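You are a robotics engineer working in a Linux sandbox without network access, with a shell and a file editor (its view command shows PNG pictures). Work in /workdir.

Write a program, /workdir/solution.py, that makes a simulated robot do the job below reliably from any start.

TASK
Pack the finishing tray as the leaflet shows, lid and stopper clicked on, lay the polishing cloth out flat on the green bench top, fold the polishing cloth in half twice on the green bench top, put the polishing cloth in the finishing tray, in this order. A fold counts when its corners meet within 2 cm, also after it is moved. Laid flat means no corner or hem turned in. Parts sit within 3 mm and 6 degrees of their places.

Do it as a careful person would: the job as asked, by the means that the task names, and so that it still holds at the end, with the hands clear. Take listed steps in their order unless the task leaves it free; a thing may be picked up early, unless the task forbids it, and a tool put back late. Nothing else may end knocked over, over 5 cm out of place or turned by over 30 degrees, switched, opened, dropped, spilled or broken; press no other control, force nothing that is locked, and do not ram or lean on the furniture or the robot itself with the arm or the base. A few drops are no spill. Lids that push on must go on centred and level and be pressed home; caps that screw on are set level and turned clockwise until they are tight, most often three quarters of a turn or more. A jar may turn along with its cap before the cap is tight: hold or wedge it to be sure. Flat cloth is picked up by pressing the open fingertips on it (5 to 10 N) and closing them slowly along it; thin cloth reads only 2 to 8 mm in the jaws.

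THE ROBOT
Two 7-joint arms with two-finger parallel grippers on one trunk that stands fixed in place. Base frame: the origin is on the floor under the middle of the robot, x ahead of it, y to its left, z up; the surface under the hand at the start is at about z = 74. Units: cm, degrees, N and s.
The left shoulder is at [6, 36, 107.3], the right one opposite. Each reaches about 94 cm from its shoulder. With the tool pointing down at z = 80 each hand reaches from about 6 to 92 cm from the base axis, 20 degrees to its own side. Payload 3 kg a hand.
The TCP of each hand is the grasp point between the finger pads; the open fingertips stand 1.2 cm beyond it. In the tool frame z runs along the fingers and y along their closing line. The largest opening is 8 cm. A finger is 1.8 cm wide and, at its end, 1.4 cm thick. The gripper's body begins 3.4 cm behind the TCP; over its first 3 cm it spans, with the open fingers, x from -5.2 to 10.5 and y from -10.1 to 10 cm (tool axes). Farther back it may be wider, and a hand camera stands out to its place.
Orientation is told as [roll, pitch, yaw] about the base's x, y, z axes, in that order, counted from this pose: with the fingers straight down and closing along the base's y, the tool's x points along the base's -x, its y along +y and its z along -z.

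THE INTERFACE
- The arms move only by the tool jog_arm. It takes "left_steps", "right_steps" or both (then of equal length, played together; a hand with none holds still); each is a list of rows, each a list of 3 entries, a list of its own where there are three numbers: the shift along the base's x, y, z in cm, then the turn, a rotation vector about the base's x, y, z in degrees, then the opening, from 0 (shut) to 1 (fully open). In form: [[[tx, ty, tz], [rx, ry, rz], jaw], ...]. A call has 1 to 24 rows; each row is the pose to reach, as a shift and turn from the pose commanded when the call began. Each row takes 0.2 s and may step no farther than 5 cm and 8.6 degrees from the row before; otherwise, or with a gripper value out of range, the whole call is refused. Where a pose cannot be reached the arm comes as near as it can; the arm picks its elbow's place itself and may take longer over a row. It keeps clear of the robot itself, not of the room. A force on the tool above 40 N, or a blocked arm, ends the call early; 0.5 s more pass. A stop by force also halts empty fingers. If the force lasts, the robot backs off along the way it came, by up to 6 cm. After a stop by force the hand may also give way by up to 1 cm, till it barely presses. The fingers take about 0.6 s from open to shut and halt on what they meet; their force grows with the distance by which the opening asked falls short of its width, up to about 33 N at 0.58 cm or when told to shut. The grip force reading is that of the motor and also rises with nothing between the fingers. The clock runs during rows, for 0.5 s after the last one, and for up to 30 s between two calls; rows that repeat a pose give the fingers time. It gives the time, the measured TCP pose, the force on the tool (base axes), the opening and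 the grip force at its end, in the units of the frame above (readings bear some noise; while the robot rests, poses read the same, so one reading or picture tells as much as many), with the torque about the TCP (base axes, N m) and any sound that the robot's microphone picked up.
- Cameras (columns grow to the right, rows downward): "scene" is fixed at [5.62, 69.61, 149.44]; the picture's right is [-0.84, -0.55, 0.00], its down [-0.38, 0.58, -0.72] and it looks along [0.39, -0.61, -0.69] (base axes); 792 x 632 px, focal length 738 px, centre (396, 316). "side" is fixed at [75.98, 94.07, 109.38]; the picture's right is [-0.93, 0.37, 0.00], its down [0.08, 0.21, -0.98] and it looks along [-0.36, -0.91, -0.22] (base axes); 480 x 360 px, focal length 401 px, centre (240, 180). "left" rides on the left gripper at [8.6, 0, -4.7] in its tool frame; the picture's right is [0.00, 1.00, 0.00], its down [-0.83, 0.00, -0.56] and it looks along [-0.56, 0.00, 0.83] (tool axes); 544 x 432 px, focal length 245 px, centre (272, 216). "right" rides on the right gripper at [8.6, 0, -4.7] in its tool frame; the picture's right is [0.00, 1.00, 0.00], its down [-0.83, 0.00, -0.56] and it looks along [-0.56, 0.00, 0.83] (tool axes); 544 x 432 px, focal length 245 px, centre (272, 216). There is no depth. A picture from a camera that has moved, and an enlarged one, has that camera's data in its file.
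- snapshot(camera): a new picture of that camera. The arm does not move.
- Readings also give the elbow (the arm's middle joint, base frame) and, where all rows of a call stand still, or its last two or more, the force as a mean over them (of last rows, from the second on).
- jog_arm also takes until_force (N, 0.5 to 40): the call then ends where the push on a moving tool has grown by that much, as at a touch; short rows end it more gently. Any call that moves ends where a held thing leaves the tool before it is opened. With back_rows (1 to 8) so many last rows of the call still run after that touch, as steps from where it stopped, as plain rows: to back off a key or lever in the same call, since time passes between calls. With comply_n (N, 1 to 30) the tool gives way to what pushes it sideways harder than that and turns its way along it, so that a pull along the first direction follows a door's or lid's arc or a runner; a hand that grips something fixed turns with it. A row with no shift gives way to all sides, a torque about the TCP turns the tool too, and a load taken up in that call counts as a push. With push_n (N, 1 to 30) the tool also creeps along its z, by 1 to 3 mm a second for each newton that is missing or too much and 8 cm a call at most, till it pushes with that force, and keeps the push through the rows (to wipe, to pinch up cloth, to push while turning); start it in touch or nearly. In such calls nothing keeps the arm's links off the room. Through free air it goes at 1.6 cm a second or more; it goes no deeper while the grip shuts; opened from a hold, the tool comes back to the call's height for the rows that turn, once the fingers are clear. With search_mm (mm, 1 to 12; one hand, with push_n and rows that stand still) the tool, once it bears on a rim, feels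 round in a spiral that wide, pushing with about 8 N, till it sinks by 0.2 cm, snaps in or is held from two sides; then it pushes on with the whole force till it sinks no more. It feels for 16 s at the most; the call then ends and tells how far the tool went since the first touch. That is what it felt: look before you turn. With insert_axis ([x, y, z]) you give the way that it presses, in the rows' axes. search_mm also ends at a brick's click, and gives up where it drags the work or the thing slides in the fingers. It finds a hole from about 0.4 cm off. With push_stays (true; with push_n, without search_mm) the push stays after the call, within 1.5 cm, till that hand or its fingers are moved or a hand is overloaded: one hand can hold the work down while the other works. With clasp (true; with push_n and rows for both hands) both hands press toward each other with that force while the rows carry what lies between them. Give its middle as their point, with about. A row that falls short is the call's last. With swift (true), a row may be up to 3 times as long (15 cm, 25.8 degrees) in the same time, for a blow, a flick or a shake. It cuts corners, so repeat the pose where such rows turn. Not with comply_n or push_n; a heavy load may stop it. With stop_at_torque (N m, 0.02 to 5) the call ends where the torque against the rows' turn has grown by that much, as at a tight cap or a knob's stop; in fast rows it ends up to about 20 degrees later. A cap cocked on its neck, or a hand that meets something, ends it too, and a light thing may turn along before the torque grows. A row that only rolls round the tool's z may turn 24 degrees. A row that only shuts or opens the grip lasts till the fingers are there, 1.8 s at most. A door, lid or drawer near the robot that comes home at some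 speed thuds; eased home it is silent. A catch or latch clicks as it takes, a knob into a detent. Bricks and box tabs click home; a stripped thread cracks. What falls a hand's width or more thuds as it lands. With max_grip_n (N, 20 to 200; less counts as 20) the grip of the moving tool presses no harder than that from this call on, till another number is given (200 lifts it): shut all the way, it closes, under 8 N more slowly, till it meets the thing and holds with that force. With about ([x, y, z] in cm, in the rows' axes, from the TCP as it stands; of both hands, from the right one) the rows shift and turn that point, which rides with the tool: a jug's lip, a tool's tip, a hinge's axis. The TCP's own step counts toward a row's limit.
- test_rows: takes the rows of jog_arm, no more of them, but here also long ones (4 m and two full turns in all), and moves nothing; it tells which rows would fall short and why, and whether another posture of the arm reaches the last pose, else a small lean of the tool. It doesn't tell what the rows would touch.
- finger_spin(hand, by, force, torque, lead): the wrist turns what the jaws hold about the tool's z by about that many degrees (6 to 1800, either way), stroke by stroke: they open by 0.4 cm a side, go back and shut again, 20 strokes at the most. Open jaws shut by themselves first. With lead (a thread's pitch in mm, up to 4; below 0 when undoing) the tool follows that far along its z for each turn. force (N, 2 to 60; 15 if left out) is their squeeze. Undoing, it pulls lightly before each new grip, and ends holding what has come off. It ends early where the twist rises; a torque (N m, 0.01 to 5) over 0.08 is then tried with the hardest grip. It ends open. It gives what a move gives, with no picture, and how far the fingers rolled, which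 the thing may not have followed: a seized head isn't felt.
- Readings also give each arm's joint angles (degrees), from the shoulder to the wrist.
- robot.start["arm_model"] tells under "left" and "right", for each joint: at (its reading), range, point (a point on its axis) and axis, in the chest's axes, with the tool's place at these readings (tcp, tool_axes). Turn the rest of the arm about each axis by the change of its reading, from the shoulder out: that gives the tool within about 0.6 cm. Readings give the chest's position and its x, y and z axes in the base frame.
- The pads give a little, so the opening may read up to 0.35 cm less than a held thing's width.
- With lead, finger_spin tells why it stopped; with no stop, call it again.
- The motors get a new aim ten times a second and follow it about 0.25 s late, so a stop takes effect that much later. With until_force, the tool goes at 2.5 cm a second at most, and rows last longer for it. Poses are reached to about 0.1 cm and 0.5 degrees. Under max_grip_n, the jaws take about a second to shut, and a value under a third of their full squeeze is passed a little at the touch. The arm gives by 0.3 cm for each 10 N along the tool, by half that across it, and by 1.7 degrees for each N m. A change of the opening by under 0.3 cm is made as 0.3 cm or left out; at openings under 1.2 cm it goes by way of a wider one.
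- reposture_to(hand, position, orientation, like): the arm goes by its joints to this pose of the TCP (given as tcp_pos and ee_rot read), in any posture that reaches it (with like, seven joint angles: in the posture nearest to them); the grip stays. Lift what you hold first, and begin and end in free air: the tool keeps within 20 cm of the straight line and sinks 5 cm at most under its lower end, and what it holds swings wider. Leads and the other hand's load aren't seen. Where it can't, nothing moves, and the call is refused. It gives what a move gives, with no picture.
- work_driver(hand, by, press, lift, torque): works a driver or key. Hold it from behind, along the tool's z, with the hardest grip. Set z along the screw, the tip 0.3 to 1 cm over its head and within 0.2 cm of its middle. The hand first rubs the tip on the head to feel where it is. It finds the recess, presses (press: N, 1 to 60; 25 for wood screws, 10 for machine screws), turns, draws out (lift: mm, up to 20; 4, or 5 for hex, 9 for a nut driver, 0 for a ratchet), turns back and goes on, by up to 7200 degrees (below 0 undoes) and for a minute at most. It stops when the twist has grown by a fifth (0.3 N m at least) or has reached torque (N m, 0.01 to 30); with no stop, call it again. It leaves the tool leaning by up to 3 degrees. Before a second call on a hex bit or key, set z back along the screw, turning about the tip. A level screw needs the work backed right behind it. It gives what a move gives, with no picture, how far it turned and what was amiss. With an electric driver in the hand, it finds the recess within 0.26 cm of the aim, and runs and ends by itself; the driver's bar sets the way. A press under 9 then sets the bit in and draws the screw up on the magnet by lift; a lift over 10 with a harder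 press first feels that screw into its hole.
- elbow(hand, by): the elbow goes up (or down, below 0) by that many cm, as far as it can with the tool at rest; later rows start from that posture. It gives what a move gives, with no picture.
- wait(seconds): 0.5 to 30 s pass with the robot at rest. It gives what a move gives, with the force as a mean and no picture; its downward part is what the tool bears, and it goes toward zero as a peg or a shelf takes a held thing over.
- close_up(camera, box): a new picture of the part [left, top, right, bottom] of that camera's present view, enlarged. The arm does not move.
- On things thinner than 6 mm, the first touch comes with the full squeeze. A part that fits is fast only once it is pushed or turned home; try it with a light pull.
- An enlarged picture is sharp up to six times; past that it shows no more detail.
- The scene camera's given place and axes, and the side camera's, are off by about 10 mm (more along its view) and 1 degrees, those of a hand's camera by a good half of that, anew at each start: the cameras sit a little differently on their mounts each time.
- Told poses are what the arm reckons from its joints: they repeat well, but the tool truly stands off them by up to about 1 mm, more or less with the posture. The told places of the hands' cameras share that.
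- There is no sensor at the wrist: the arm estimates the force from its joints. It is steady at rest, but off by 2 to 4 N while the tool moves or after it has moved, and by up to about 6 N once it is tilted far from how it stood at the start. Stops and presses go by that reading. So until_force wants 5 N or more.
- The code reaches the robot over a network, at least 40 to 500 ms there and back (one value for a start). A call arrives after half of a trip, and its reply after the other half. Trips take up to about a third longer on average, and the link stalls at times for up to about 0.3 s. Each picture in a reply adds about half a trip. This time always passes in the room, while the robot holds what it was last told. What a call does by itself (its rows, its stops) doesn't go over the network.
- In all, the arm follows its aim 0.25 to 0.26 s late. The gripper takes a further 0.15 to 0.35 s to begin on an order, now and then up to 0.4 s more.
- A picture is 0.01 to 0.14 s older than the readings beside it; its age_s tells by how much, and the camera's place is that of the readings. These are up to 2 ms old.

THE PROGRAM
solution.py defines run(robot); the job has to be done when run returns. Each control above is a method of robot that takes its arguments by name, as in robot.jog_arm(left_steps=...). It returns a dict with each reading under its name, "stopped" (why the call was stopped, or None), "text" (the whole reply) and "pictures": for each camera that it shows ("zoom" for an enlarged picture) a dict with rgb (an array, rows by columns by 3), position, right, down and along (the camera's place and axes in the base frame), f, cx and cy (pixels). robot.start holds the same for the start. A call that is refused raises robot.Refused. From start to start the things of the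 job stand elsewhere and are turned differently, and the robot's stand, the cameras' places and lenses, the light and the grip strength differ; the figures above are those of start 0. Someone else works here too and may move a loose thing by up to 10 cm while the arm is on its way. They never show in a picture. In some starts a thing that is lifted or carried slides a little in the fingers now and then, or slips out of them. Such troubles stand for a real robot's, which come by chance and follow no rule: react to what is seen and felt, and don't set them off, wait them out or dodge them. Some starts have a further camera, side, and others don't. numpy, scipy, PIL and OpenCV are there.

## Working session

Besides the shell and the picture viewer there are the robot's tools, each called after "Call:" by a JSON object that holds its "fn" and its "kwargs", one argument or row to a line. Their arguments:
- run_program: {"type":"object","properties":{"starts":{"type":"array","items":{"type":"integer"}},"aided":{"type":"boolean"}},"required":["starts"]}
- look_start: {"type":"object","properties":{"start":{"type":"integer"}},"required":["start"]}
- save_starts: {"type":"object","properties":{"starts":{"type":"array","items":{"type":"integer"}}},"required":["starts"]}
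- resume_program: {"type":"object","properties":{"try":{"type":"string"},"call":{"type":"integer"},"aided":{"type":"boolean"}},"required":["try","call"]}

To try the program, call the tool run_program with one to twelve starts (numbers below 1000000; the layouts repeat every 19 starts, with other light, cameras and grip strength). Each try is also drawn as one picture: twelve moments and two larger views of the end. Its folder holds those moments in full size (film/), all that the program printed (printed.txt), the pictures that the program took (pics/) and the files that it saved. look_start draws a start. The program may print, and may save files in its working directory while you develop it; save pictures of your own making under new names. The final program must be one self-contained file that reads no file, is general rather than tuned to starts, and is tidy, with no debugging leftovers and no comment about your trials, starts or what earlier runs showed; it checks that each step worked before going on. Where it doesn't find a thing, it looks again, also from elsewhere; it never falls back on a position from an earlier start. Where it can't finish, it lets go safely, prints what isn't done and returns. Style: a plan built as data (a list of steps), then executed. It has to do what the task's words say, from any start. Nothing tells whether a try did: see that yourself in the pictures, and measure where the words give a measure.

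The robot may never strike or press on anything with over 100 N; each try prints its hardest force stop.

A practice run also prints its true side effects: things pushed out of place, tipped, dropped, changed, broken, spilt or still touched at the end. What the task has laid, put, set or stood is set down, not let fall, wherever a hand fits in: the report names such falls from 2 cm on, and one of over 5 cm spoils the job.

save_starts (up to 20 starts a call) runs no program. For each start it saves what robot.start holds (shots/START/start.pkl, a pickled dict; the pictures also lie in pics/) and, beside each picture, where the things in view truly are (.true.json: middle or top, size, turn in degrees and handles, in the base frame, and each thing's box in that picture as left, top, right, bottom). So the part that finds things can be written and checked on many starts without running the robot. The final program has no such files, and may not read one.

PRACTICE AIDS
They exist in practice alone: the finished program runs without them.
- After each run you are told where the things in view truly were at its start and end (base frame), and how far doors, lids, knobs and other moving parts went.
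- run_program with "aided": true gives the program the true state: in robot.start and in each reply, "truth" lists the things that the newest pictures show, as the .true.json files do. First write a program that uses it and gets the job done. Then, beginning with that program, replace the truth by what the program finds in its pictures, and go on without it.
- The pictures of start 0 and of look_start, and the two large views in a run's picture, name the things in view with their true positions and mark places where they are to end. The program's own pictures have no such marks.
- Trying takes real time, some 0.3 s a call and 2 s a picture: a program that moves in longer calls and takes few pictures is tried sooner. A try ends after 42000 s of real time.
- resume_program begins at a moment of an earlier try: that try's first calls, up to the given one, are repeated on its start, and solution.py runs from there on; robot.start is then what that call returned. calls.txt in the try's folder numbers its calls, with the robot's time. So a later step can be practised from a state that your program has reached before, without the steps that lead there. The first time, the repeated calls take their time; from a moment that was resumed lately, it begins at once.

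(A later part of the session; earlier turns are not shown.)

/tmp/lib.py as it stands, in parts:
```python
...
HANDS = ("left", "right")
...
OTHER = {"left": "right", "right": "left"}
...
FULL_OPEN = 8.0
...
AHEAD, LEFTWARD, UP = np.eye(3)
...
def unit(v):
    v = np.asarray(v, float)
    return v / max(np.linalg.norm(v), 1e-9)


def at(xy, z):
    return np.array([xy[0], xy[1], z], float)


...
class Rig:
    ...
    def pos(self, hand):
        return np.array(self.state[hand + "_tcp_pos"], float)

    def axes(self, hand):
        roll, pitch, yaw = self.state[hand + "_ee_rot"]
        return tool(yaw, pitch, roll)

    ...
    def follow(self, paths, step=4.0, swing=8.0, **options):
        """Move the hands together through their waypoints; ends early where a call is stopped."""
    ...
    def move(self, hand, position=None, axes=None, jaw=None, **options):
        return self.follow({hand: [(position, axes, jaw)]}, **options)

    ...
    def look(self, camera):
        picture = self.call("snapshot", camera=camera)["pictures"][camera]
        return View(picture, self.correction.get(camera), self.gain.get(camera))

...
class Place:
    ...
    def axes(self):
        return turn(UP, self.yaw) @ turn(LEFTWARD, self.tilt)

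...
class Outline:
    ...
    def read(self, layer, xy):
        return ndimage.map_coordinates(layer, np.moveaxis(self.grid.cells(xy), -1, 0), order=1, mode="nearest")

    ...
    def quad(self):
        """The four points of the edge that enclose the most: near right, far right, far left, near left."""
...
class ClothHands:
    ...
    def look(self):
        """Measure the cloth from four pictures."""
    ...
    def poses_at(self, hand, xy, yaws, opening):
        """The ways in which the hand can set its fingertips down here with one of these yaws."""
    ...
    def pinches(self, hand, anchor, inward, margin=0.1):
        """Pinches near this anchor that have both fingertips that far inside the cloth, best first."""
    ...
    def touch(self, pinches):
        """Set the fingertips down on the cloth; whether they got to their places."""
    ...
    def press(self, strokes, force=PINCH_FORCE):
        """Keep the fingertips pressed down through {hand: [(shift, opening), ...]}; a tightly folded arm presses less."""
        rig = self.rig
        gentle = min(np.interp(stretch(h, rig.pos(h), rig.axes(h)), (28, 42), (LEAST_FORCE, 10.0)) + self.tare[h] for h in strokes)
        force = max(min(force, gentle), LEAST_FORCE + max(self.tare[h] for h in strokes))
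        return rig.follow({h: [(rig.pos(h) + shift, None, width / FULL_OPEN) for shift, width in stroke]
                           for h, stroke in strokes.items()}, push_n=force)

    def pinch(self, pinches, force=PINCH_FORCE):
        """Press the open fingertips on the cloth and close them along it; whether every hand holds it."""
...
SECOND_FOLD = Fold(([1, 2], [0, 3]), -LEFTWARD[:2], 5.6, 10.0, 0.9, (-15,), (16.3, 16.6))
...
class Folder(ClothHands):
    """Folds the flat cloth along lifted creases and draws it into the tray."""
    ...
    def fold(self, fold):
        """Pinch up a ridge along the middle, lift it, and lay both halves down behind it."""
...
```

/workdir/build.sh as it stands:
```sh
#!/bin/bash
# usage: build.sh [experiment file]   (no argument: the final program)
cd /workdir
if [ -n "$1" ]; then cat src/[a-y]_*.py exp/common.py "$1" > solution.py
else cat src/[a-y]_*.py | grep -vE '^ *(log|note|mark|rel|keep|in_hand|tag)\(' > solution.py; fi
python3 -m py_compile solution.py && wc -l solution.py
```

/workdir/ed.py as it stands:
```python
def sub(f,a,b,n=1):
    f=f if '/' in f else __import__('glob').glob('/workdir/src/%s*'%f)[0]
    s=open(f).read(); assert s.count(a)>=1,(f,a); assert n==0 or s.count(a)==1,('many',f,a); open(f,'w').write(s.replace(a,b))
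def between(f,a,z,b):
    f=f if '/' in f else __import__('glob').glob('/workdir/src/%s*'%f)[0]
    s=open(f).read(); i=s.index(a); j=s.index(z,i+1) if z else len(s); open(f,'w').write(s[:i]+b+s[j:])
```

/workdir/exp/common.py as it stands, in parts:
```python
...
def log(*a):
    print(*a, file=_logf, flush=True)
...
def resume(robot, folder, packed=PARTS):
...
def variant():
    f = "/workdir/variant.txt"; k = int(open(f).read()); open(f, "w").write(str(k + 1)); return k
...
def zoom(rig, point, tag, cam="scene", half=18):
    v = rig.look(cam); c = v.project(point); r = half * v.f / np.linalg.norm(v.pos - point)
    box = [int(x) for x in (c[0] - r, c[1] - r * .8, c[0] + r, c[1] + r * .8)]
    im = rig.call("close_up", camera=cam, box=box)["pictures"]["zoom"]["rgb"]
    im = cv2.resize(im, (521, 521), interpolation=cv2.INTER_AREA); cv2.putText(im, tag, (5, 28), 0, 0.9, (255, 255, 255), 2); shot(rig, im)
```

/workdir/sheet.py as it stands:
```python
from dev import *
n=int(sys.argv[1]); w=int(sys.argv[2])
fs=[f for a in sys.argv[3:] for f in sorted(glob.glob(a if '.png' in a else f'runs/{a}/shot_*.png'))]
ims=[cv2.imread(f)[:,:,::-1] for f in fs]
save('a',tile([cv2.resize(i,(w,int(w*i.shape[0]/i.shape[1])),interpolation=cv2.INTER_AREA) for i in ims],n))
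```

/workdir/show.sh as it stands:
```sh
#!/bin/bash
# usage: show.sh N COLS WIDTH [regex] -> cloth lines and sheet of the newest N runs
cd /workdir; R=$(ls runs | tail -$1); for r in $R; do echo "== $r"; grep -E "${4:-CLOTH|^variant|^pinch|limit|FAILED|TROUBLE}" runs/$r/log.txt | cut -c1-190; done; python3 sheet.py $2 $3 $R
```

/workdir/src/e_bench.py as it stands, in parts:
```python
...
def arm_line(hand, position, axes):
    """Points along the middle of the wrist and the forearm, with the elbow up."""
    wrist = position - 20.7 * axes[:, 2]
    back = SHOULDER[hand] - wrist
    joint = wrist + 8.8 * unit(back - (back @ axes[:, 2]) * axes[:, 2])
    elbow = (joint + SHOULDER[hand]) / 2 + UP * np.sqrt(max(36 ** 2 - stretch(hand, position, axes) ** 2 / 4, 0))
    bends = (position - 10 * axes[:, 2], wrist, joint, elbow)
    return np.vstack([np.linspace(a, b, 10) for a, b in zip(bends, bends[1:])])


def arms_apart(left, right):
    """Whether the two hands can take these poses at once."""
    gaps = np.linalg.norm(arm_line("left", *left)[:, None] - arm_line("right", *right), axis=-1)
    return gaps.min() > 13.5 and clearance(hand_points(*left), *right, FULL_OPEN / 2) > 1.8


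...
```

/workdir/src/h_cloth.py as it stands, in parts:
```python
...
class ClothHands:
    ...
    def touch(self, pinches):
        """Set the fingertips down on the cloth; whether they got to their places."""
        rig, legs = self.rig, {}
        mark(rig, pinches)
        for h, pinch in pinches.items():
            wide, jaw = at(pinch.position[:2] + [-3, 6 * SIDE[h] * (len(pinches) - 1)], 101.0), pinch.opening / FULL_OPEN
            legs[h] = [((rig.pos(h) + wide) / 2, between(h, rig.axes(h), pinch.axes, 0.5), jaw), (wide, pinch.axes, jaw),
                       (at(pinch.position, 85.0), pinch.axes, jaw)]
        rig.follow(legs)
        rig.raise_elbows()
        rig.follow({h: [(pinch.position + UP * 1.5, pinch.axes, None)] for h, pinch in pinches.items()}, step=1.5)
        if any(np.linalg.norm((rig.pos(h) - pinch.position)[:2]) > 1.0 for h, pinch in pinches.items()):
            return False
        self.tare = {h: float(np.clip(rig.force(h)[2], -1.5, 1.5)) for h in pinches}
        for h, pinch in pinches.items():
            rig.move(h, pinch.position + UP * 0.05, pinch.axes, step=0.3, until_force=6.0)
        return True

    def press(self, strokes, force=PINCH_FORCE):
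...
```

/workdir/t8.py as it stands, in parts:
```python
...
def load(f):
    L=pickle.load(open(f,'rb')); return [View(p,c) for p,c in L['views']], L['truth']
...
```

View /workdir/v/a.png

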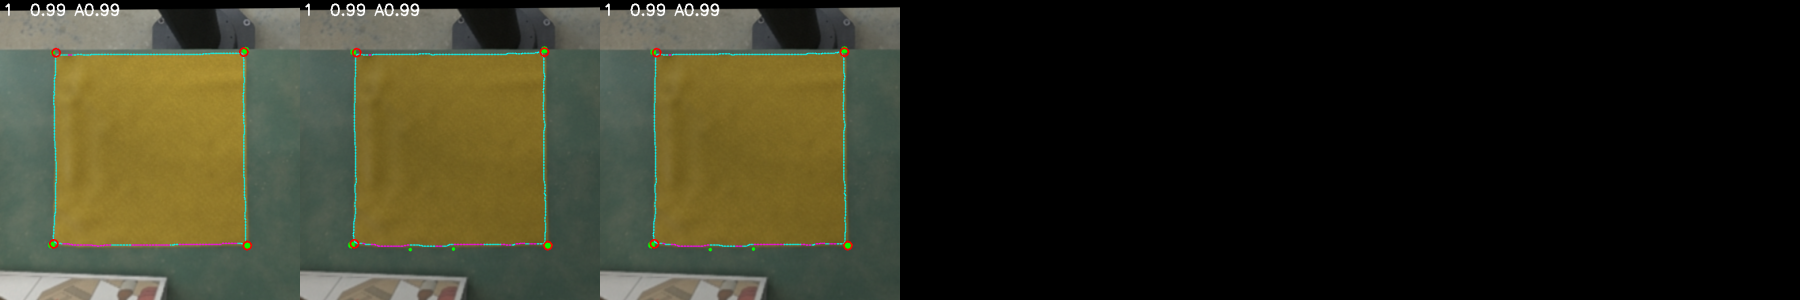

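```bash
cd /workdir && sed -i "s/'far'/'right'/g" variants.txt; echo 0 > variant.txt
```

```text
(no output)
```

Call:
{"fn": "resume_program", "kwargs": {
  "try": "075_start0",
  "call": 290,
  "aided": true
}}

```text
start 0: the program ran to its end; ended at 555 s after 19 calls; force stops 0; side effects: none; picture: runs/079_start0/film.png
truly, at the start (base frame, cm): wax tin middle [37.1, 35.8, 76.0], turned -122.0 degrees; teak oil bottle middle [62.5, 32.5, 78.1], turned 125.0 degrees; cork rubbing block middle [49.5, 9.6, 75.8], turned -16.0 degrees; wax tin lid middle [39.0, 20.8, 74.6], turned 173.0 degrees; bottle stopper middle [46.8, 15.8, 75.2], turned 102.0 degrees; polishing cloth middle [69.9, 19.3, 75.8], its own corners [[64.9, 27.5, 74.2], [57.7, 20.6, 74.1], [79.7, 15.6, 74.1], [72.0, 25.3, 74.1]], 27% lying open; green bench top top [58.5, -10.0, 74.0], turned -90.0 degrees; finishing tray top [43.5, -43.0, 74.6], turned -90.0 degrees; leaflet middle [74.0, -16.7, 87.3], turned -91.0 degrees; finishing tray middle [47.0, -43.0, 75.4], turned -90.0 degrees
truly, at the end (base frame, cm): wax tin middle [58.2, -35.4, 77.2], turned 145.0 degrees; teak oil bottle middle [58.2, -43.3, 79.3], turned 134.0 degrees; cork rubbing block middle [58.2, -50.7, 77.0], turned 90.0 degrees; wax tin lid middle [58.2, -35.4, 79.0], turned 153.0 degrees; bottle stopper middle [58.2, -43.3, 83.4], turned 1.0 degrees; polishing cloth middle [45.0, 1.6, 74.1], its own corners [[28.2, -14.7, 74.2], [28.1, 17.9, 74.1], [61.7, 18.5, 74.1], [61.4, -15.1, 74.1]], 99% lying open; green bench top top [58.5, -10.0, 74.0], turned -90.0 degrees; finishing tray top [43.5, -43.0, 74.6], turned -90.0 degrees
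```

```bash
cd /workdir; ./show.sh 1 6 300
```

```text
== 079_start0
CLOTH #7 look1  A0.99 slack 0.7 ext [33.4 33.4] 28.2,-14.7,0.2 28.1,17.9,0.1 61.7,18.5,0.1 61.4,-15.1,0.1 | pairs 32.6 33.2 top 0.6 open 0.99
variant {'side': 'right', 'way': 1, 'lean': 45, 'high': 0.3}
CLOTH #19 look2  A0.99 slack 0.7 ext [33.4 33.4] 28.2,-14.7,0.2 28.1,17.9,0.1 61.7,18.5,0.1 61.4,-15.1,0.1 | pairs 32.6 33.2 top 0.6 open 0.99
```

View /workdir/v/a.png

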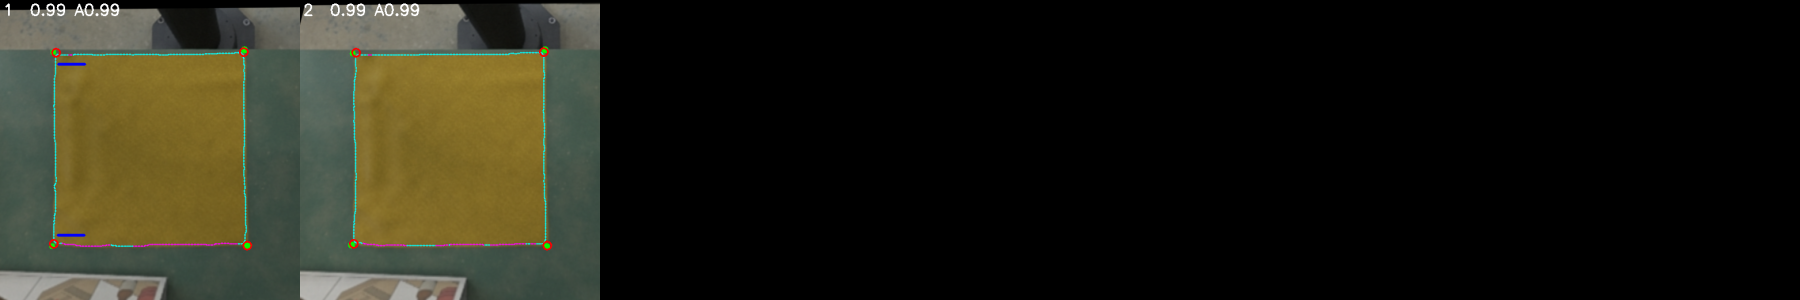

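```bash
cd /workdir && echo "[dict(side='near',way=-1,lean=45,high=0.3), dict(side='near',way=-1,lean=0,high=0.25,over=3.0), dict(side='left',way=1,lean=30,high=0.2,over=2.5)]" > variants.txt; echo 0 > variant.txt
```

```text
(no output)
```

Call:
{"fn": "resume_program", "kwargs": {
  "try": "075_start0",
  "call": 290,
  "aided": true
}}

```text
start 0: the program ran to its end; ended at 548 s after 17 calls; force stops 0; side effects: none; picture: runs/080_start0/film.png
truly, at the start (base frame, cm): wax tin middle [37.1, 35.8, 76.0], turned -122.0 degrees; teak oil bottle middle [62.5, 32.5, 78.1], turned 125.0 degrees; cork rubbing block middle [49.5, 9.6, 75.8], turned -16.0 degrees; wax tin lid middle [39.0, 20.8, 74.6], turned 173.0 degrees; bottle stopper middle [46.8, 15.8, 75.2], turned 102.0 degrees; polishing cloth middle [69.9, 19.3, 75.8], its own corners [[64.9, 27.5, 74.2], [57.7, 20.6, 74.1], [79.7, 15.6, 74.1], [72.0, 25.3, 74.1]], 27% lying open; green bench top top [58.5, -10.0, 74.0], turned -90.0 degrees; finishing tray top [43.5, -43.0, 74.6], turned -90.0 degrees; leaflet middle [74.0, -16.7, 87.3], turned -91.0 degrees; finishing tray middle [47.0, -43.0, 75.4], turned -90.0 degrees
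truly, at the end (base frame, cm): wax tin middle [58.2, -35.4, 77.2], turned 145.0 degrees; teak oil bottle middle [58.2, -43.3, 79.3], turned 134.0 degrees; cork rubbing block middle [58.2, -50.7, 77.0], turned 90.0 degrees; wax tin lid middle [58.2, -35.4, 79.0], turned 153.0 degrees; bottle stopper middle [58.2, -43.3, 83.4], turned 1.0 degrees; polishing cloth middle [45.0, 1.6, 74.1], its own corners [[28.2, -14.7, 74.2], [28.1, 17.9, 74.1], [61.7, 18.5, 74.1], [61.4, -15.1, 74.1]], 99% lying open; green bench top top [58.5, -10.0, 74.0], turned -90.0 degrees; finishing tray top [43.5, -43.0, 74.6], turned -90.0 degrees
```

Call:
{"fn": "resume_program", "kwargs": {
  "try": "075_start0",
  "call": 290,
  "aided": true
}}

```text
start 0: the program ran to its end; ended at 548 s after 17 calls; force stops 0; side effects: none; picture: runs/081_start0/film.png
truly, at the start (base frame, cm): wax tin middle [37.1, 35.8, 76.0], turned -122.0 degrees; teak oil bottle middle [62.5, 32.5, 78.1], turned 125.0 degrees; cork rubbing block middle [49.5, 9.6, 75.8], turned -16.0 degrees; wax tin lid middle [39.0, 20.8, 74.6], turned 173.0 degrees; bottle stopper middle [46.8, 15.8, 75.2], turned 102.0 degrees; polishing cloth middle [69.9, 19.3, 75.8], its own corners [[64.9, 27.5, 74.2], [57.7, 20.6, 74.1], [79.7, 15.6, 74.1], [72.0, 25.3, 74.1]], 27% lying open; green bench top top [58.5, -10.0, 74.0], turned -90.0 degrees; finishing tray top [43.5, -43.0, 74.6], turned -90.0 degrees; leaflet middle [74.0, -16.7, 87.3], turned -91.0 degrees; finishing tray middle [47.0, -43.0, 75.4], turned -90.0 degrees
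truly, at the end (base frame, cm): wax tin middle [58.2, -35.4, 77.2], turned 145.0 degrees; teak oil bottle middle [58.2, -43.3, 79.3], turned 134.0 degrees; cork rubbing block middle [58.2, -50.7, 77.0], turned 90.0 degrees; wax tin lid middle [58.2, -35.4, 79.0], turned 153.0 degrees; bottle stopper middle [58.2, -43.3, 83.4], turned 1.0 degrees; polishing cloth middle [45.0, 1.6, 74.1], its own corners [[28.2, -14.7, 74.2], [28.1, 17.9, 74.1], [61.7, 18.5, 74.1], [61.4, -15.1, 74.1]], 99% lying open; green bench top top [58.5, -10.0, 74.0], turned -90.0 degrees; finishing tray top [43.5, -43.0, 74.6], turned -90.0 degrees
```

Call:
{"fn": "resume_program", "kwargs": {
  "try": "075_start0",
  "call": 290,
  "aided": true
}}

```text
start 0: the program ran to its end; ended at 567 s after 24 calls; force stops 1, the hardest at 47 N; side effects: none; picture: runs/082_start0/film.png
truly, at the start (base frame, cm): wax tin middle [37.1, 35.8, 76.0], turned -122.0 degrees; teak oil bottle middle [62.5, 32.5, 78.1], turned 125.0 degrees; cork rubbing block middle [49.5, 9.6, 75.8], turned -16.0 degrees; wax tin lid middle [39.0, 20.8, 74.6], turned 173.0 degrees; bottle stopper middle [46.8, 15.8, 75.2], turned 102.0 degrees; polishing cloth middle [69.9, 19.3, 75.8], its own corners [[64.9, 27.5, 74.2], [57.7, 20.6, 74.1], [79.7, 15.6, 74.1], [72.0, 25.3, 74.1]], 27% lying open; green bench top top [58.5, -10.0, 74.0], turned -90.0 degrees; finishing tray top [43.5, -43.0, 74.6], turned -90.0 degrees; leaflet middle [74.0, -16.7, 87.3], turned -91.0 degrees; finishing tray middle [47.0, -43.0, 75.4], turned -90.0 degrees
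truly, at the end (base frame, cm): wax tin middle [58.2, -35.4, 77.2], turned 145.0 degrees; teak oil bottle middle [58.2, -43.3, 79.3], turned 134.0 degrees; cork rubbing block middle [58.2, -50.7, 77.0], turned 90.0 degrees; wax tin lid middle [58.2, -35.4, 79.0], turned 153.0 degrees; bottle stopper middle [58.2, -43.3, 83.4], turned 1.0 degrees; polishing cloth middle [45.5, 2.7, 74.1], its own corners [[29.4, -14.4, 74.1], [28.7, 18.7, 74.1], [61.5, 20.0, 74.1], [62.5, -13.1, 74.1]], 98% lying open; green bench top top [58.5, -10.0, 74.0], turned -90.0 degrees; finishing tray top [43.5, -43.0, 74.6], turned -90.0 degrees
```

```bash
cd /workdir; ./show.sh 3 6 300
```

```text
== 080_start0
CLOTH #7 look1  A0.99 slack 0.7 ext [33.4 33.4] 28.2,-14.7,0.2 28.1,17.9,0.1 61.7,18.5,0.1 61.4,-15.1,0.1 | pairs 32.6 33.2 top 0.6 open 0.99
variant {'side': 'near', 'way': -1, 'lean': 45, 'high': 0.3}
CLOTH #17 look2  A0.99 slack 0.7 ext [33.4 33.4] 28.2,-14.7,0.2 28.1,17.9,0.1 61.7,18.5,0.1 61.4,-15.1,0.1 | pairs 32.6 33.2 top 0.6 open 0.99
== 081_start0
CLOTH #7 look1  A0.99 slack 0.8 ext [33.5 33.5] 28.2,-14.7,0.2 28.1,17.9,0.1 61.7,18.5,0.1 61.4,-15.1,0.1 | pairs 32.6 33.2 top 0.6 open 0.99
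variant {'side': 'near', 'way': -1, 'lean': 0, 'high': 0.25, 'over': 3.0}
CLOTH #17 look2  A0.99 slack 0.7 ext [33.4 33.4] 28.2,-14.7,0.2 28.1,17.9,0.1 61.7,18.5,0.1 61.4,-15.1,0.1 | pairs 32.6 33.2 top 0.6 open 0.99
== 082_start0
CLOTH #7 look1  A0.99 slack 0.7 ext [33.5 33.5] 28.2,-14.7,0.2 28.1,17.9,0.1 61.7,18.5,0.1 61.4,-15.1,0.1 | pairs 32.6 33.2 top 0.6 open 0.99
variant {'side': 'left', 'way': 1, 'lean': 30, 'high': 0.2, 'over': 2.5}
#13  t=549 (8s) l [28.76, 14.92, 75.65] [0, 30, 1] w0.48 F[-0.4, 1.2, 1.1] e11 r [60.37, 15.22, 75.49] [0, 0, -179] w1.32 F[-0.4, -1.2, 0.1] e12 stopped in row 12 (left hand): the force on t
pinch left stretch 33 tare -0.7 z 0.08 w 1.40 right stretch 67 tare 0.2 z 0.16 w 0.24
CLOTH #24 look2  A0.98 slack 0.9 ext [33.2 33.6] 29.4,-14.4,0.1 28.7,18.7,0.1 61.5,20.0,0.1 62.5,-13.1,0.1 | pairs 32.8 33.1 top 0.8 open 0.98
```

View /workdir/v/a.png

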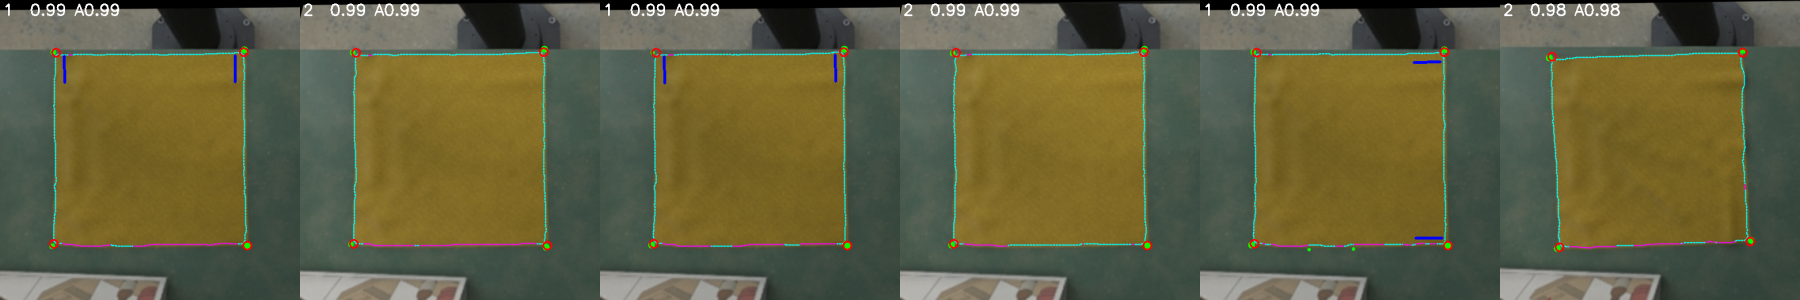

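```bash
cd /workdir && grep -E "^poses|^#([8-9]|1[0-1]) " runs/081_start0/log.txt | cut -c1-260;  grep -E "^poses|^#(1[0-7]) " runs/082_start0/log.txt | cut -c1-260; python3 - <<'EOF'
import pickle,glob
S=pickle.load(open(sorted(glob.glob('/workdir/shots/*/start.pkl'))[0],'rb'))
m=S['arm_model']['left']
print(m.keys() if isinstance(m,dict) else type(m))
for j in m['joints']: print(j)
EOF
```

```text
poses [('left', array([30.8, 16.4, 75.6]), -89, array([-0.01,  0.5 , -0.87])), ('right', array([ 31.2, -13.3,  75.6]), 91, array([ 0.01, -0.5 , -0.87]))]
#8  t=538 (4s) l [29.77, 18.34, 90.19] [0, 30, -89] w4.24 F[0.0, 0.3, 0.3] e-3 r [30.54, -14.52, 88.25] [0, 30, 91] w4.24 F[-1.4, 0.4, -1.2] e22  
#9  t=539 (1s) l [29.8, 18.28, 89.83] [0, 30, -89] w4.24 F[0.4, 1.0, 0.3] e-3 r [30.63, -14.43, 86.97] [0, 30, 91] w4.24 F[-2.5, 0.6, -0.8] e21  
#10  t=542 (2s) l [29.75, 18.27, 97.81] [0, 30, -89] w4.24 F[0.5, 1.3, -1.3] e-5 r [30.67, -14.43, 94.99] [0, 30, 91] w4.24 F[-1.5, 0.4, -1.6] e21  
#11  t=543 (1s) l [29.84, 18.28, 99.9] [0, 30, -89] w4.24 F[0.6, 0.2, 0.2] e-6 r [30.61, -14.5, 96.12] [0, 30, 91] w4.24 F[-2.5, 0.9, -3.1] e21  
poses [('left', array([29.8, 14.9, 75.6]), 1, array([-0.5 , -0.01, -0.87])), ('right', array([60.4, 15.2, 75.3]), 181, array([ 0.,  0., -1.]))]
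#10  t=542 (2s) l [29.88, 14.94, 78.15] [0, 30, 1] w4.20 F[-0.7, 1.6, -0.7] e9 r [60.36, 15.18, 76.78] [0, 0, -179] w4.24 F[0.2, 1.0, 0.2] e13  
#11  t=544 (1s) l [29.83, 14.97, 77.51] [0, 30, 1] w4.20 F[-0.5, 1.2, -0.8] e10  
#12  t=546 (3s) r [60.39, 15.3, 75.48] [0, 0, -179] w4.24 F[-0.6, -1.0, 2.1] e12 stopped in row 5 (right hand): TOUCH was asked; the commanded pose now lies 
#13  t=549 (8s) l [28.76, 14.92, 75.65] [0, 30, 1] w0.48 F[-0.4, 1.2, 1.1] e11 r [60.37, 15.22, 75.49] [0, 0, -179] w1.32 F[-0.4, -1.2, 0.1] e12 stopped in row 12 (left hand): the force on the tool passed its limit at 47 
#14  t=552 (6s) r [60.39, 15.24, 75.46] [0, 0, -179] w0.24 F[0.1, -0.1, 3.7] e12  
#15  t=554 (4s) l [28.77, 14.93, 78.12] [0, 30, 1] w0.00 F[-1.4, 1.4, -1.8] e9 r [60.42, 15.26, 77.85] [0, 0, -179] w0.24 F[-0.1, 0.1, 0.4] e13  
#16  t=556 (3s) l [28.83, 14.92, 86.07] [0, 30, 1] w4.20 F[-1.9, 2.7, -2.7] e-2 r [60.42, 15.2, 85.89] [0, 0, -179] w4.24 F[1.0, -0.6, 0.4] e13  
#17  t=558 (1s) l [28.78, 14.96, 102.06] [0, 30, 1] w4.20 F[-0.5, 1.0, -1.7] e-14 r [60.41, 15.25, 102.0] [0, 0, -179] w4.24 F[-0.2, -0.4, 0.1] e11  
dict_keys(['at', 'range', 'point', 'axis', 'slides', 'tcp', 'tool_axes'])Traceback (most recent call last):
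  File "<stdin>", line 5, in <module>
KeyError: 'joints'
```

```bash
cd /workdir && python3 - <<'EOF'
import pickle,glob,numpy as np
np.set_printoptions(precision=2,suppress=True)
S=pickle.load(open('/workdir/shots/0/start.pkl','rb'))
m=S['arm_model']['left']
for k in range(7): print(m['at'][k],m['range'][k],np.array(m['point'][k]),np.array(m['axis'][k]))
print(m['tcp'])
EOF
ls runs/082_start0; sed -n 296,304p runs/082_start0/calls.txt | cut -c1-300
```

```text
4.95 [-164.0, 164.0] [ 6. 36.  0.] [ 0.  0. -1.]
-24.94 [-99.0, 99.0] [ 6. 36.  0.] [0.09 1.   0.  ]
6.75 [-164.0, 164.0] [-7.28 37.15 28.65] [ 0.42 -0.04 -0.91]
142.18 [6.0, 174.0] [ 0.04 35.54 32.11] [0.19 0.98 0.05]
3.19 [-164.0, 164.0] [37.32 28.77 21.78] [-0.88  0.15  0.46]
62.67 [-33.0, 179.0] [37.32 28.77 21.78] [0.17 0.99 0.  ]
9.63 [-209.0, 119.0] [46.   27.3  11.08] [ 0. -0.  1.]
[45.99, 27.3, 1.08]
calls.txt
film
film.png
log.txt
look_01.pkl
look_02.pkl
pics
printed.txt
shot_01.png
shot_02.png
site.pkl
solution.py
296 531.0 s snapshot
297 531.1 s snapshot
298 536.5 s jog_arm
299 539.8 s jog_arm
300 542.5 s jog_arm
301 543.9 s jog_arm
302 545.8 s jog_arm
303 549.3 s jog_arm
304 552.1 s jog_arm
```

```bash
cd /workdir && cat > exp/e3.py <<'EOF'
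def run(robot):
    rig, site, pk = resume(robot, "075_start0")
    print(rig.state["text"][:900])
    r = robot.test_rows(left_steps=[[[0, 0, -k], [0, 0, 0], 0.5] for k in (1, 2, 2.5)]); print(r["text"][:700]); print({k: v for k, v in r.items() if k not in ("text", "truth")})
EOF
./build.sh exp/e3.py
```

```text
2219 solution.py
```

Call:
{"fn": "resume_program", "kwargs": {
  "try": "082_start0",
  "call": 300
}}

```text
start 0: the program ran to its end; ended at 544 s after 2 calls; force stops 0; side effects: none; picture: runs/083_start0/film.png
truly, at the start (base frame, cm): wax tin middle [37.1, 35.8, 76.0], turned -122.0 degrees; teak oil bottle middle [62.5, 32.5, 78.1], turned 125.0 degrees; cork rubbing block middle [49.5, 9.6, 75.8], turned -16.0 degrees; wax tin lid middle [39.0, 20.8, 74.6], turned 173.0 degrees; bottle stopper middle [46.8, 15.8, 75.2], turned 102.0 degrees; polishing cloth middle [69.9, 19.3, 75.8], its own corners [[64.9, 27.5, 74.2], [57.7, 20.6, 74.1], [79.7, 15.6, 74.1], [72.0, 25.3, 74.1]], 27% lying open; green bench top top [58.5, -10.0, 74.0], turned -90.0 degrees; finishing tray top [43.5, -43.0, 74.6], turned -90.0 degrees; leaflet middle [74.0, -16.7, 87.3], turned -91.0 degrees; finishing tray middle [47.0, -43.0, 75.4], turned -90.0 degrees
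truly, at the end (base frame, cm): wax tin middle [58.2, -35.4, 77.2], turned 145.0 degrees; teak oil bottle middle [58.2, -43.3, 79.3], turned 134.0 degrees; cork rubbing block middle [58.2, -50.7, 77.0], turned 90.0 degrees; wax tin lid middle [58.2, -35.4, 79.0], turned 153.0 degrees; bottle stopper middle [58.2, -43.3, 83.4], turned 1.0 degrees; polishing cloth middle [45.0, 1.6, 74.1], its own corners [[28.2, -14.7, 74.2], [28.1, 17.9, 74.1], [61.7, 18.5, 74.1], [61.4, -15.1, 74.1]], 99% lying open; green bench top top [58.5, -10.0, 74.0], turned -90.0 degrees; finishing tray top [43.5, -43.0, 74.6], turned -90.0 degrees; leaflet middle [75.8, -16.8, 87.3], turned -92.0 degrees
time_s: 543.6
left_tcp_pos: [29.89, 14.97, 78.17]
left_ee_rot: [0.1, 29.9, 1.1]
left_wrist_force: [-0.7, 1.6, -0.7]
left_mean force: [-0.73, 1.55, -0.74]
left_torque: [-0.2, 0.17, -0.01]
left_grip_width: 4.2
left_grasp_force: 0.0
left_joint angles: [-18.8, 22.4, 47.3, 153.2, -2.2, 37.6, 33.2]
left_elbow: [24.19, 35.8, 134.39]
right_tcp_pos: [60.39, 15.14, 76.78]
right_ee_rot: [0.0, 0.3, -179.0]
right_wrist_force: [0.3, 0.9, -0.1]
right_mean force: [0.16, 1.01, -0.04]
right_torque: [0.05, 0.18, -0.06]
right_grip_width: 4.24
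right_grasp_force: 0.1
right_joint angles: [7.4, 80.9, 62.7, 67.4, -70.2, 68.9, -112.1]
right_elbow: [36.6, -24.59, 108.61]
chest position: [0.02, -0.02, 107.32]
chest axes: [[1.0, 0.0, 0.0], [0.0, 1.0, 0.0], [0.0, 0.0, 1.0]]
left hand would fall short: row 2, 3 (row 2: the arm would meet the other arm; short by 1.2 cm and 0.0 degrees; no clear posture reaches the last pose from here; it does with the tool turned by [-13.0, 0.0, 8.0] degrees about the base axes)
{'stopped': None, 'left hand would fall short': 'row 2, 3 (row 2: the arm would meet the other arm; short by 1.2 cm and 0.0 degrees; no clear posture reaches the last pose from here; it does with the tool turned by [-13.0, 0.0, 8.0] degrees about the base axes)', 'pictures': {}}
```

```bash
cd /workdir && python3 - <<'EOF'
from ed import *
sub('e_','bends = (position - 10 * axes[:, 2], wrist, joint, elbow)','bends = (position - 10 * axes[:, 2], wrist - 5 * axes[:, 2], joint, elbow)')
sub('e_','gaps.min() > 13.5','gaps.min() > 14.5')
sub('h_','''        if any(np.linalg.norm((rig.pos(h) - pinch.position)[:2]) > 1.0 for h, pinch in pinches.items()):
            return False
''','''        if any(np.linalg.norm(rig.pos(h) - pinch.position - UP * 1.5) > 0.7 for h, pinch in pinches.items()):
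            return False
''')
sub('h_','''            rig.move(h, pinch.position + UP * 0.05, pinch.axes, step=0.3, until_force=6.0)
        return True
''','''            felt = rig.move(h, pinch.position + UP * 0.05, pinch.axes, step=0.3, until_force=6.0)["stopped"]
            if not felt and np.linalg.norm(rig.pos(h) - pinch.position) > 0.6:
                return False
        return True
''')
EOF
cat > exp/e4.py <<'EOF'
import dataclasses
def fold2(ch, **k):
    ch.press = lambda strokes, force: ch.rig.follow({h: [(ch.rig.pos(h) + shift, None, width / FULL_OPEN) for shift, width in stroke] for h, stroke in strokes.items()}, push_n=force)
    ch.fold(dataclasses.replace(SECOND_FOLD, **k))
def ear(ch, k, j, high=0.15):
    rig, o = ch.rig, ch.outline; q = o.quad()
    box = cv2.boxPoints(cv2.minAreaRect(o.edge.astype(np.float32))); c = box[np.argmin(np.linalg.norm(box - q[k], axis=1))]
    out = unit(c - box.mean(0)); zoom(rig, at(c, 75), "before", "scene", 7)
    h = "right" if c[1] < q[j][1] else "left"; g = OTHER[h]
    hold = min(ch.poses_at(g, q[j] + 5 * unit(o.centre - q[j]), (0,), 0.0), key=lambda p: p.cost)
    sw = min(ch.poses_at(h, c, (0,), 0.0), key=lambda p: p.cost); sw.position = sw.position - at(8 * out, 0)
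    ch.touch({g: hold, h: sw})
    rig.follow({g: [(None, None, None)] * 4}, push_n=4.0, push_stays=True)
    rig.follow({h: [(sw.position + UP * high, None, None), (sw.position + at(6.3 * out, high), None, None)]}, step=0.6)
    zoom(rig, at(c, 75), "swept", "scene", 7)
    ch.press({h: [(np.zeros(3), 0.0)] * 12}, 6.0)
    rig.follow({x: [(rig.pos(x) + UP * 6, None, None)] for x in HANDS}, step=1.5)
    ch.look(); zoom(rig, at(c, 75), "after", "scene", 7)
def flap(ch, k, inward, run=8.0, depth=1.6):
    rig, o = ch.rig, ch.outline; q = o.quad(); inward = np.array(inward, float); h = "right"
    spot = q[k] + depth * inward + 2.5 * np.array([0, 1.0])
    p = min(ch.poses_at(h, spot, (0,), 0.0), key=lambda p: p.cost); zoom(rig, at(q[k], 75), "before", "scene", 10)
    ch.touch({h: p}); ch.press({h: [(at(s * inward, 0), 0.0) for s in np.r_[[0.0] * 4, np.linspace(0, run, 18)]]}, 4.0)
    rig.follow({h: [(rig.pos(h) + UP * 6, None, None)]}, step=1.5)
    ch.look(); zoom(rig, at(q[k], 75), "after", "scene", 10)
def run(robot):
    V = eval(open("/workdir/variants.txt").read()); folder, fn, v = V[variant() % len(V)]; log("variant", fn, v)
    rig, site, pk = resume(robot, folder)
    ch = Folder(site); ch.where = ch.middle; ch.look()
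    try: globals()[fn](ch, **v)
    except Trouble as e: log("TROUBLE", e)
EOF
echo "[('075_start3','fold2',dict(force=14.0,inset=1.2)),('075_start7','ear',dict(k=1,j=2)),('075_start14','flap',dict(k=1,inward=[-1,0]))]" > variants.txt; echo 0 > variant.txt; ./build.sh exp/e4.py
```

```text
2248 solution.py
```

Call:
{"fn": "resume_program", "kwargs": {
  "try": "075_start3",
  "call": 349,
  "aided": true
}}

```text
start 3: the program ran to its end; ended at 849 s after 28 calls; force stops 0; side effects: none; picture: runs/084_start3/film.png
truly, at the start (base frame, cm): wax tin middle [41.2, 6.1, 76.0], turned 160.0 degrees; teak oil bottle middle [45.6, 40.6, 78.1], turned 82.0 degrees; cork rubbing block middle [51.9, 17.8, 75.8], turned -124.0 degrees; wax tin lid middle [42.4, 29.3, 74.6], turned 56.0 degrees; bottle stopper middle [53.4, 28.2, 75.2], turned 14.0 degrees; polishing cloth middle [76.8, 24.9, 76.0], its own corners [[70.1, 29.3, 74.1], [67.7, 19.9, 74.3], [84.4, 24.3, 74.2], [84.1, 32.9, 74.7]], 23% lying open; green bench top top [63.5, -5.0, 74.0], turned -90.0 degrees; finishing tray top [48.5, -38.0, 74.6], turned -90.0 degrees; leaflet middle [79.2, -12.7, 87.3], turned -92.0 degrees; finishing tray middle [52.0, -38.0, 75.4], turned -90.0 degrees
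truly, at the end (base frame, cm): wax tin middle [63.2, -30.5, 77.2], turned 130.0 degrees; teak oil bottle middle [63.1, -38.4, 79.3], turned 24.0 degrees; cork rubbing block middle [63.2, -45.8, 77.0], turned -90.0 degrees; wax tin lid middle [63.2, -30.5, 79.0], turned -55.0 degrees; bottle stopper middle [63.1, -38.4, 83.4], turned -24.0 degrees; polishing cloth middle [48.4, -5.6, 74.3], its own corners [[40.9, 1.7, 74.1], [41.4, 2.3, 74.1], [40.3, 2.8, 74.2], [40.1, 2.6, 74.3]], 28% lying open; green bench top top [63.5, -5.0, 74.0], turned -90.0 degrees; finishing tray top [48.5, -38.0, 74.6], turned -90.0 degrees; finishing tray middle [52.0, -38.0, 75.4], turned -90.0 degrees
```

Call:
{"fn": "resume_program", "kwargs": {
  "try": "075_start7",
  "call": 259,
  "aided": true
}}

```text
start 7: the program ran to its end; ended at 578 s after 28 calls; force stops 0; side effects: none; picture: runs/085_start7/film.png
truly, at the start (base frame, cm): wax tin middle [29.3, -3.5, 76.0], turned -31.0 degrees; teak oil bottle middle [46.2, 30.6, 78.1], turned -26.0 degrees; cork rubbing block middle [35.7, 16.3, 75.8], turned -70.0 degrees; wax tin lid middle [26.8, 17.4, 74.6], turned 5.0 degrees; bottle stopper middle [38.8, -3.5, 75.2], turned 30.0 degrees; polishing cloth middle [60.0, 20.0, 75.9], its own corners [[54.3, 25.5, 74.1], [48.6, 17.0, 74.4], [67.7, 13.7, 74.1], [64.4, 28.4, 74.1]], 25% lying open; green bench top top [48.5, -10.0, 74.0], turned -90.0 degrees; finishing tray top [33.5, -43.0, 74.6], turned -90.0 degrees; leaflet middle [66.1, -18.1, 87.3], turned -93.0 degrees; finishing tray middle [37.0, -43.0, 75.4], turned -90.0 degrees
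truly, at the end (base frame, cm): wax tin middle [48.8, -35.6, 77.2], turned -38.0 degrees; teak oil bottle middle [48.5, -43.5, 79.3], turned -72.0 degrees; cork rubbing block middle [48.3, -50.8, 77.0], turned -91.0 degrees; wax tin lid middle [48.8, -35.6, 79.0], turned 9.0 degrees; bottle stopper middle [48.5, -43.5, 83.4], turned -6.0 degrees; polishing cloth middle [36.9, 1.5, 74.1], its own corners [[53.2, 18.6, 74.1], [20.4, 16.1, 74.2], [20.4, -15.1, 74.1], [52.3, -13.6, 75.8]], 96% lying open; green bench top top [48.5, -10.0, 74.0], turned -90.0 degrees; finishing tray top [33.8, -42.7, 74.6], turned -91.0 degrees
```

Call:
{"fn": "resume_program", "kwargs": {
  "try": "075_start14",
  "call": 387,
  "aided": true
}}

```text
start 14: the program ran to its end; ended at 876 s after 23 calls; force stops 0; side effects: none; picture: runs/086_start14/film.png
truly, at the start (base frame, cm): wax tin middle [45.1, 26.6, 76.0], turned 66.0 degrees; teak oil bottle middle [44.7, 0.8, 78.1], turned -115.0 degrees; cork rubbing block middle [47.2, 14.4, 75.8], turned -6.0 degrees; wax tin lid middle [64.7, 3.3, 74.6], turned -106.0 degrees; bottle stopper middle [54.8, 17.4, 75.2], turned 38.0 degrees; polishing cloth middle [71.0, 27.2, 76.1], its own corners [[65.1, 31.7, 74.1], [60.6, 22.1, 74.1], [81.2, 25.7, 74.3], [74.6, 36.9, 74.1]], 23% lying open; green bench top top [68.5, -10.0, 74.0], turned -90.0 degrees; finishing tray top [53.5, -43.0, 74.6], turned -90.0 degrees; finishing tray middle [57.0, -43.0, 75.4], turned -90.0 degrees; leaflet middle [87.3, -27.1, 87.3], turned -92.0 degrees
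truly, at the end (base frame, cm): wax tin middle [68.2, -35.4, 77.2], turned 29.0 degrees; teak oil bottle middle [68.2, -43.3, 79.3], turned -148.0 degrees; cork rubbing block middle [68.1, -50.7, 77.0], turned 90.0 degrees; wax tin lid middle [68.2, -35.4, 79.0], turned -129.0 degrees; bottle stopper middle [68.2, -43.3, 83.4], turned 0.0 degrees; polishing cloth middle [57.1, 1.4, 74.3], its own corners [[75.4, 16.6, 74.1], [41.9, 18.2, 74.8], [41.0, -15.0, 74.5], [60.8, -12.7, 74.1]], 86% lying open; green bench top top [68.5, -10.0, 74.0], turned -90.0 degrees; finishing tray top [53.5, -43.0, 74.6], turned -90.0 degrees
```

```bash
cd /workdir; ./show.sh 3 6 300
```

```text
== 084_start3
variant fold2 {'force': 14.0, 'inset': 1.2}
CLOTH #7 look1  A0.51 slack 8.6 ext [17.1 33.9] 41.2,-20.7,0.2 41.4,-20.3,0.1 41.7,13.1,0.1 41.4,13.0,0.2 | pairs 0.3 0.5 top 1.1 open 0.52
pinch left stretch 61 tare 0.6 z 0.06 w 0.47 right stretch 38 tare 0.4 z 0.08 w 0.53
CLOTH #17 hang 41.3,14.8,1.6 41.3,14.9,1.6 40.3,16.1,1.5 40.1,16.0,2.0 | spread 1.7 top 18.6 open 0.06
CLOTH #28 look2 fold A0.25 slack 12.3 ext [16.5 17.4] 40.9,1.7,0.1 41.4,2.3,0.1 40.3,2.8,0.2 40.1,2.6,0.3 | spread 1.3 top 1.7 open 0.28
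== 085_start7
variant ear {'k': 1, 'j': 2}
CLOTH #7 look1  A0.96 slack 2.9 ext [33.  33.6] 53.2,18.6,0.1 20.4,16.1,0.2 20.4,-15.1,0.1 50.4,-12.2,1.9 | pairs 30.2 31.0 top 1.9 open 0.95
CLOTH #26 look2  A0.96 slack 1.9 ext [32.9 33.6] 53.2,18.6,0.1 20.4,16.1,0.2 20.4,-15.1,0.1 52.3,-13.6,1.8 | pairs 31.2 32.0 top 1.8 open 0.96
== 086_start14
variant flap {'k': 1, 'inward': [-1, 0]}
CLOTH #7 look1  A0.93 slack 2.8 ext [32.8 33.9] 74.8,19.7,0.1 41.5,17.8,0.8 43.0,-15.5,0.4 69.3,-13.0,0.1 | pairs 26.4 33.2 top 1.8 open 0.93
CLOTH #21 look2  A0.85 slack 6.2 ext [33.  33.6] 75.4,16.6,0.1 41.9,18.2,0.8 41.0,-15.0,0.5 60.8,-12.7,0.1 | pairs 19.9 32.7 top 2.4 open 0.86
```

View /workdir/v/a.png

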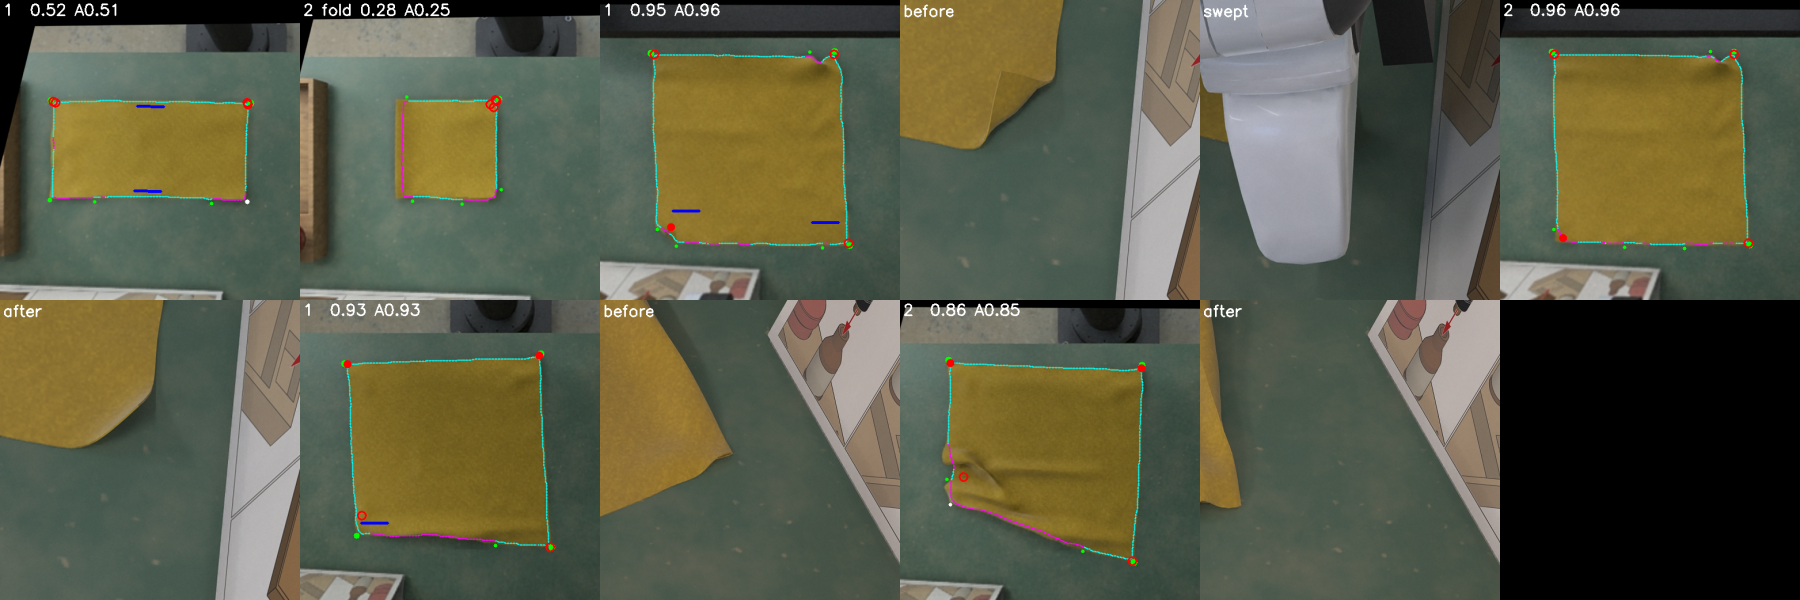

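```bash
cd /workdir; ls runs | tail -5; cat variant.txt; grep -E "^#(1[1-7]) " runs/085_start7/log.txt | cut -c1-220; grep -E "^size" runs/084_start3/log.txt
```

```text
082_start0
083_start0
084_start3
085_start7
086_start14
3#11  t=554 (1s) l [49.47, 14.61, 76.75] [0, 0, 0] w0.00 F[-0.1, 0.9, 0.7] e7 r [47.57, -9.54, 76.96] [0, -15, 0] w0.00 F[-0.6, -1.4, -1.4] e13  
#12  t=557 (3s) l [49.6, 14.66, 75.36] [0, 0, 0] w0.00 F[-2.6, 0.2, 2.7] e7  
#13  t=559 (4s) r [47.55, -9.47, 75.53] [0, -15, 0] w0.00 F[-1.3, -1.3, 0.5] e13 stopped in row 5 (right hand): TOUCH was asked; the commanded pose now lies 
#14  t=560 (2s) l [49.65, 14.62, 75.36] [0, 0, 0] w0.00 F[-3.0, 1.6, 4.6] e7  
#15  t=564 (6s) r [52.06, -14.09, 75.62] [0, -15, 0] w0.00 F[-1.4, -0.5, 0.2] e13  
size [16.5  17.38] excess [0.2  0.78]
```

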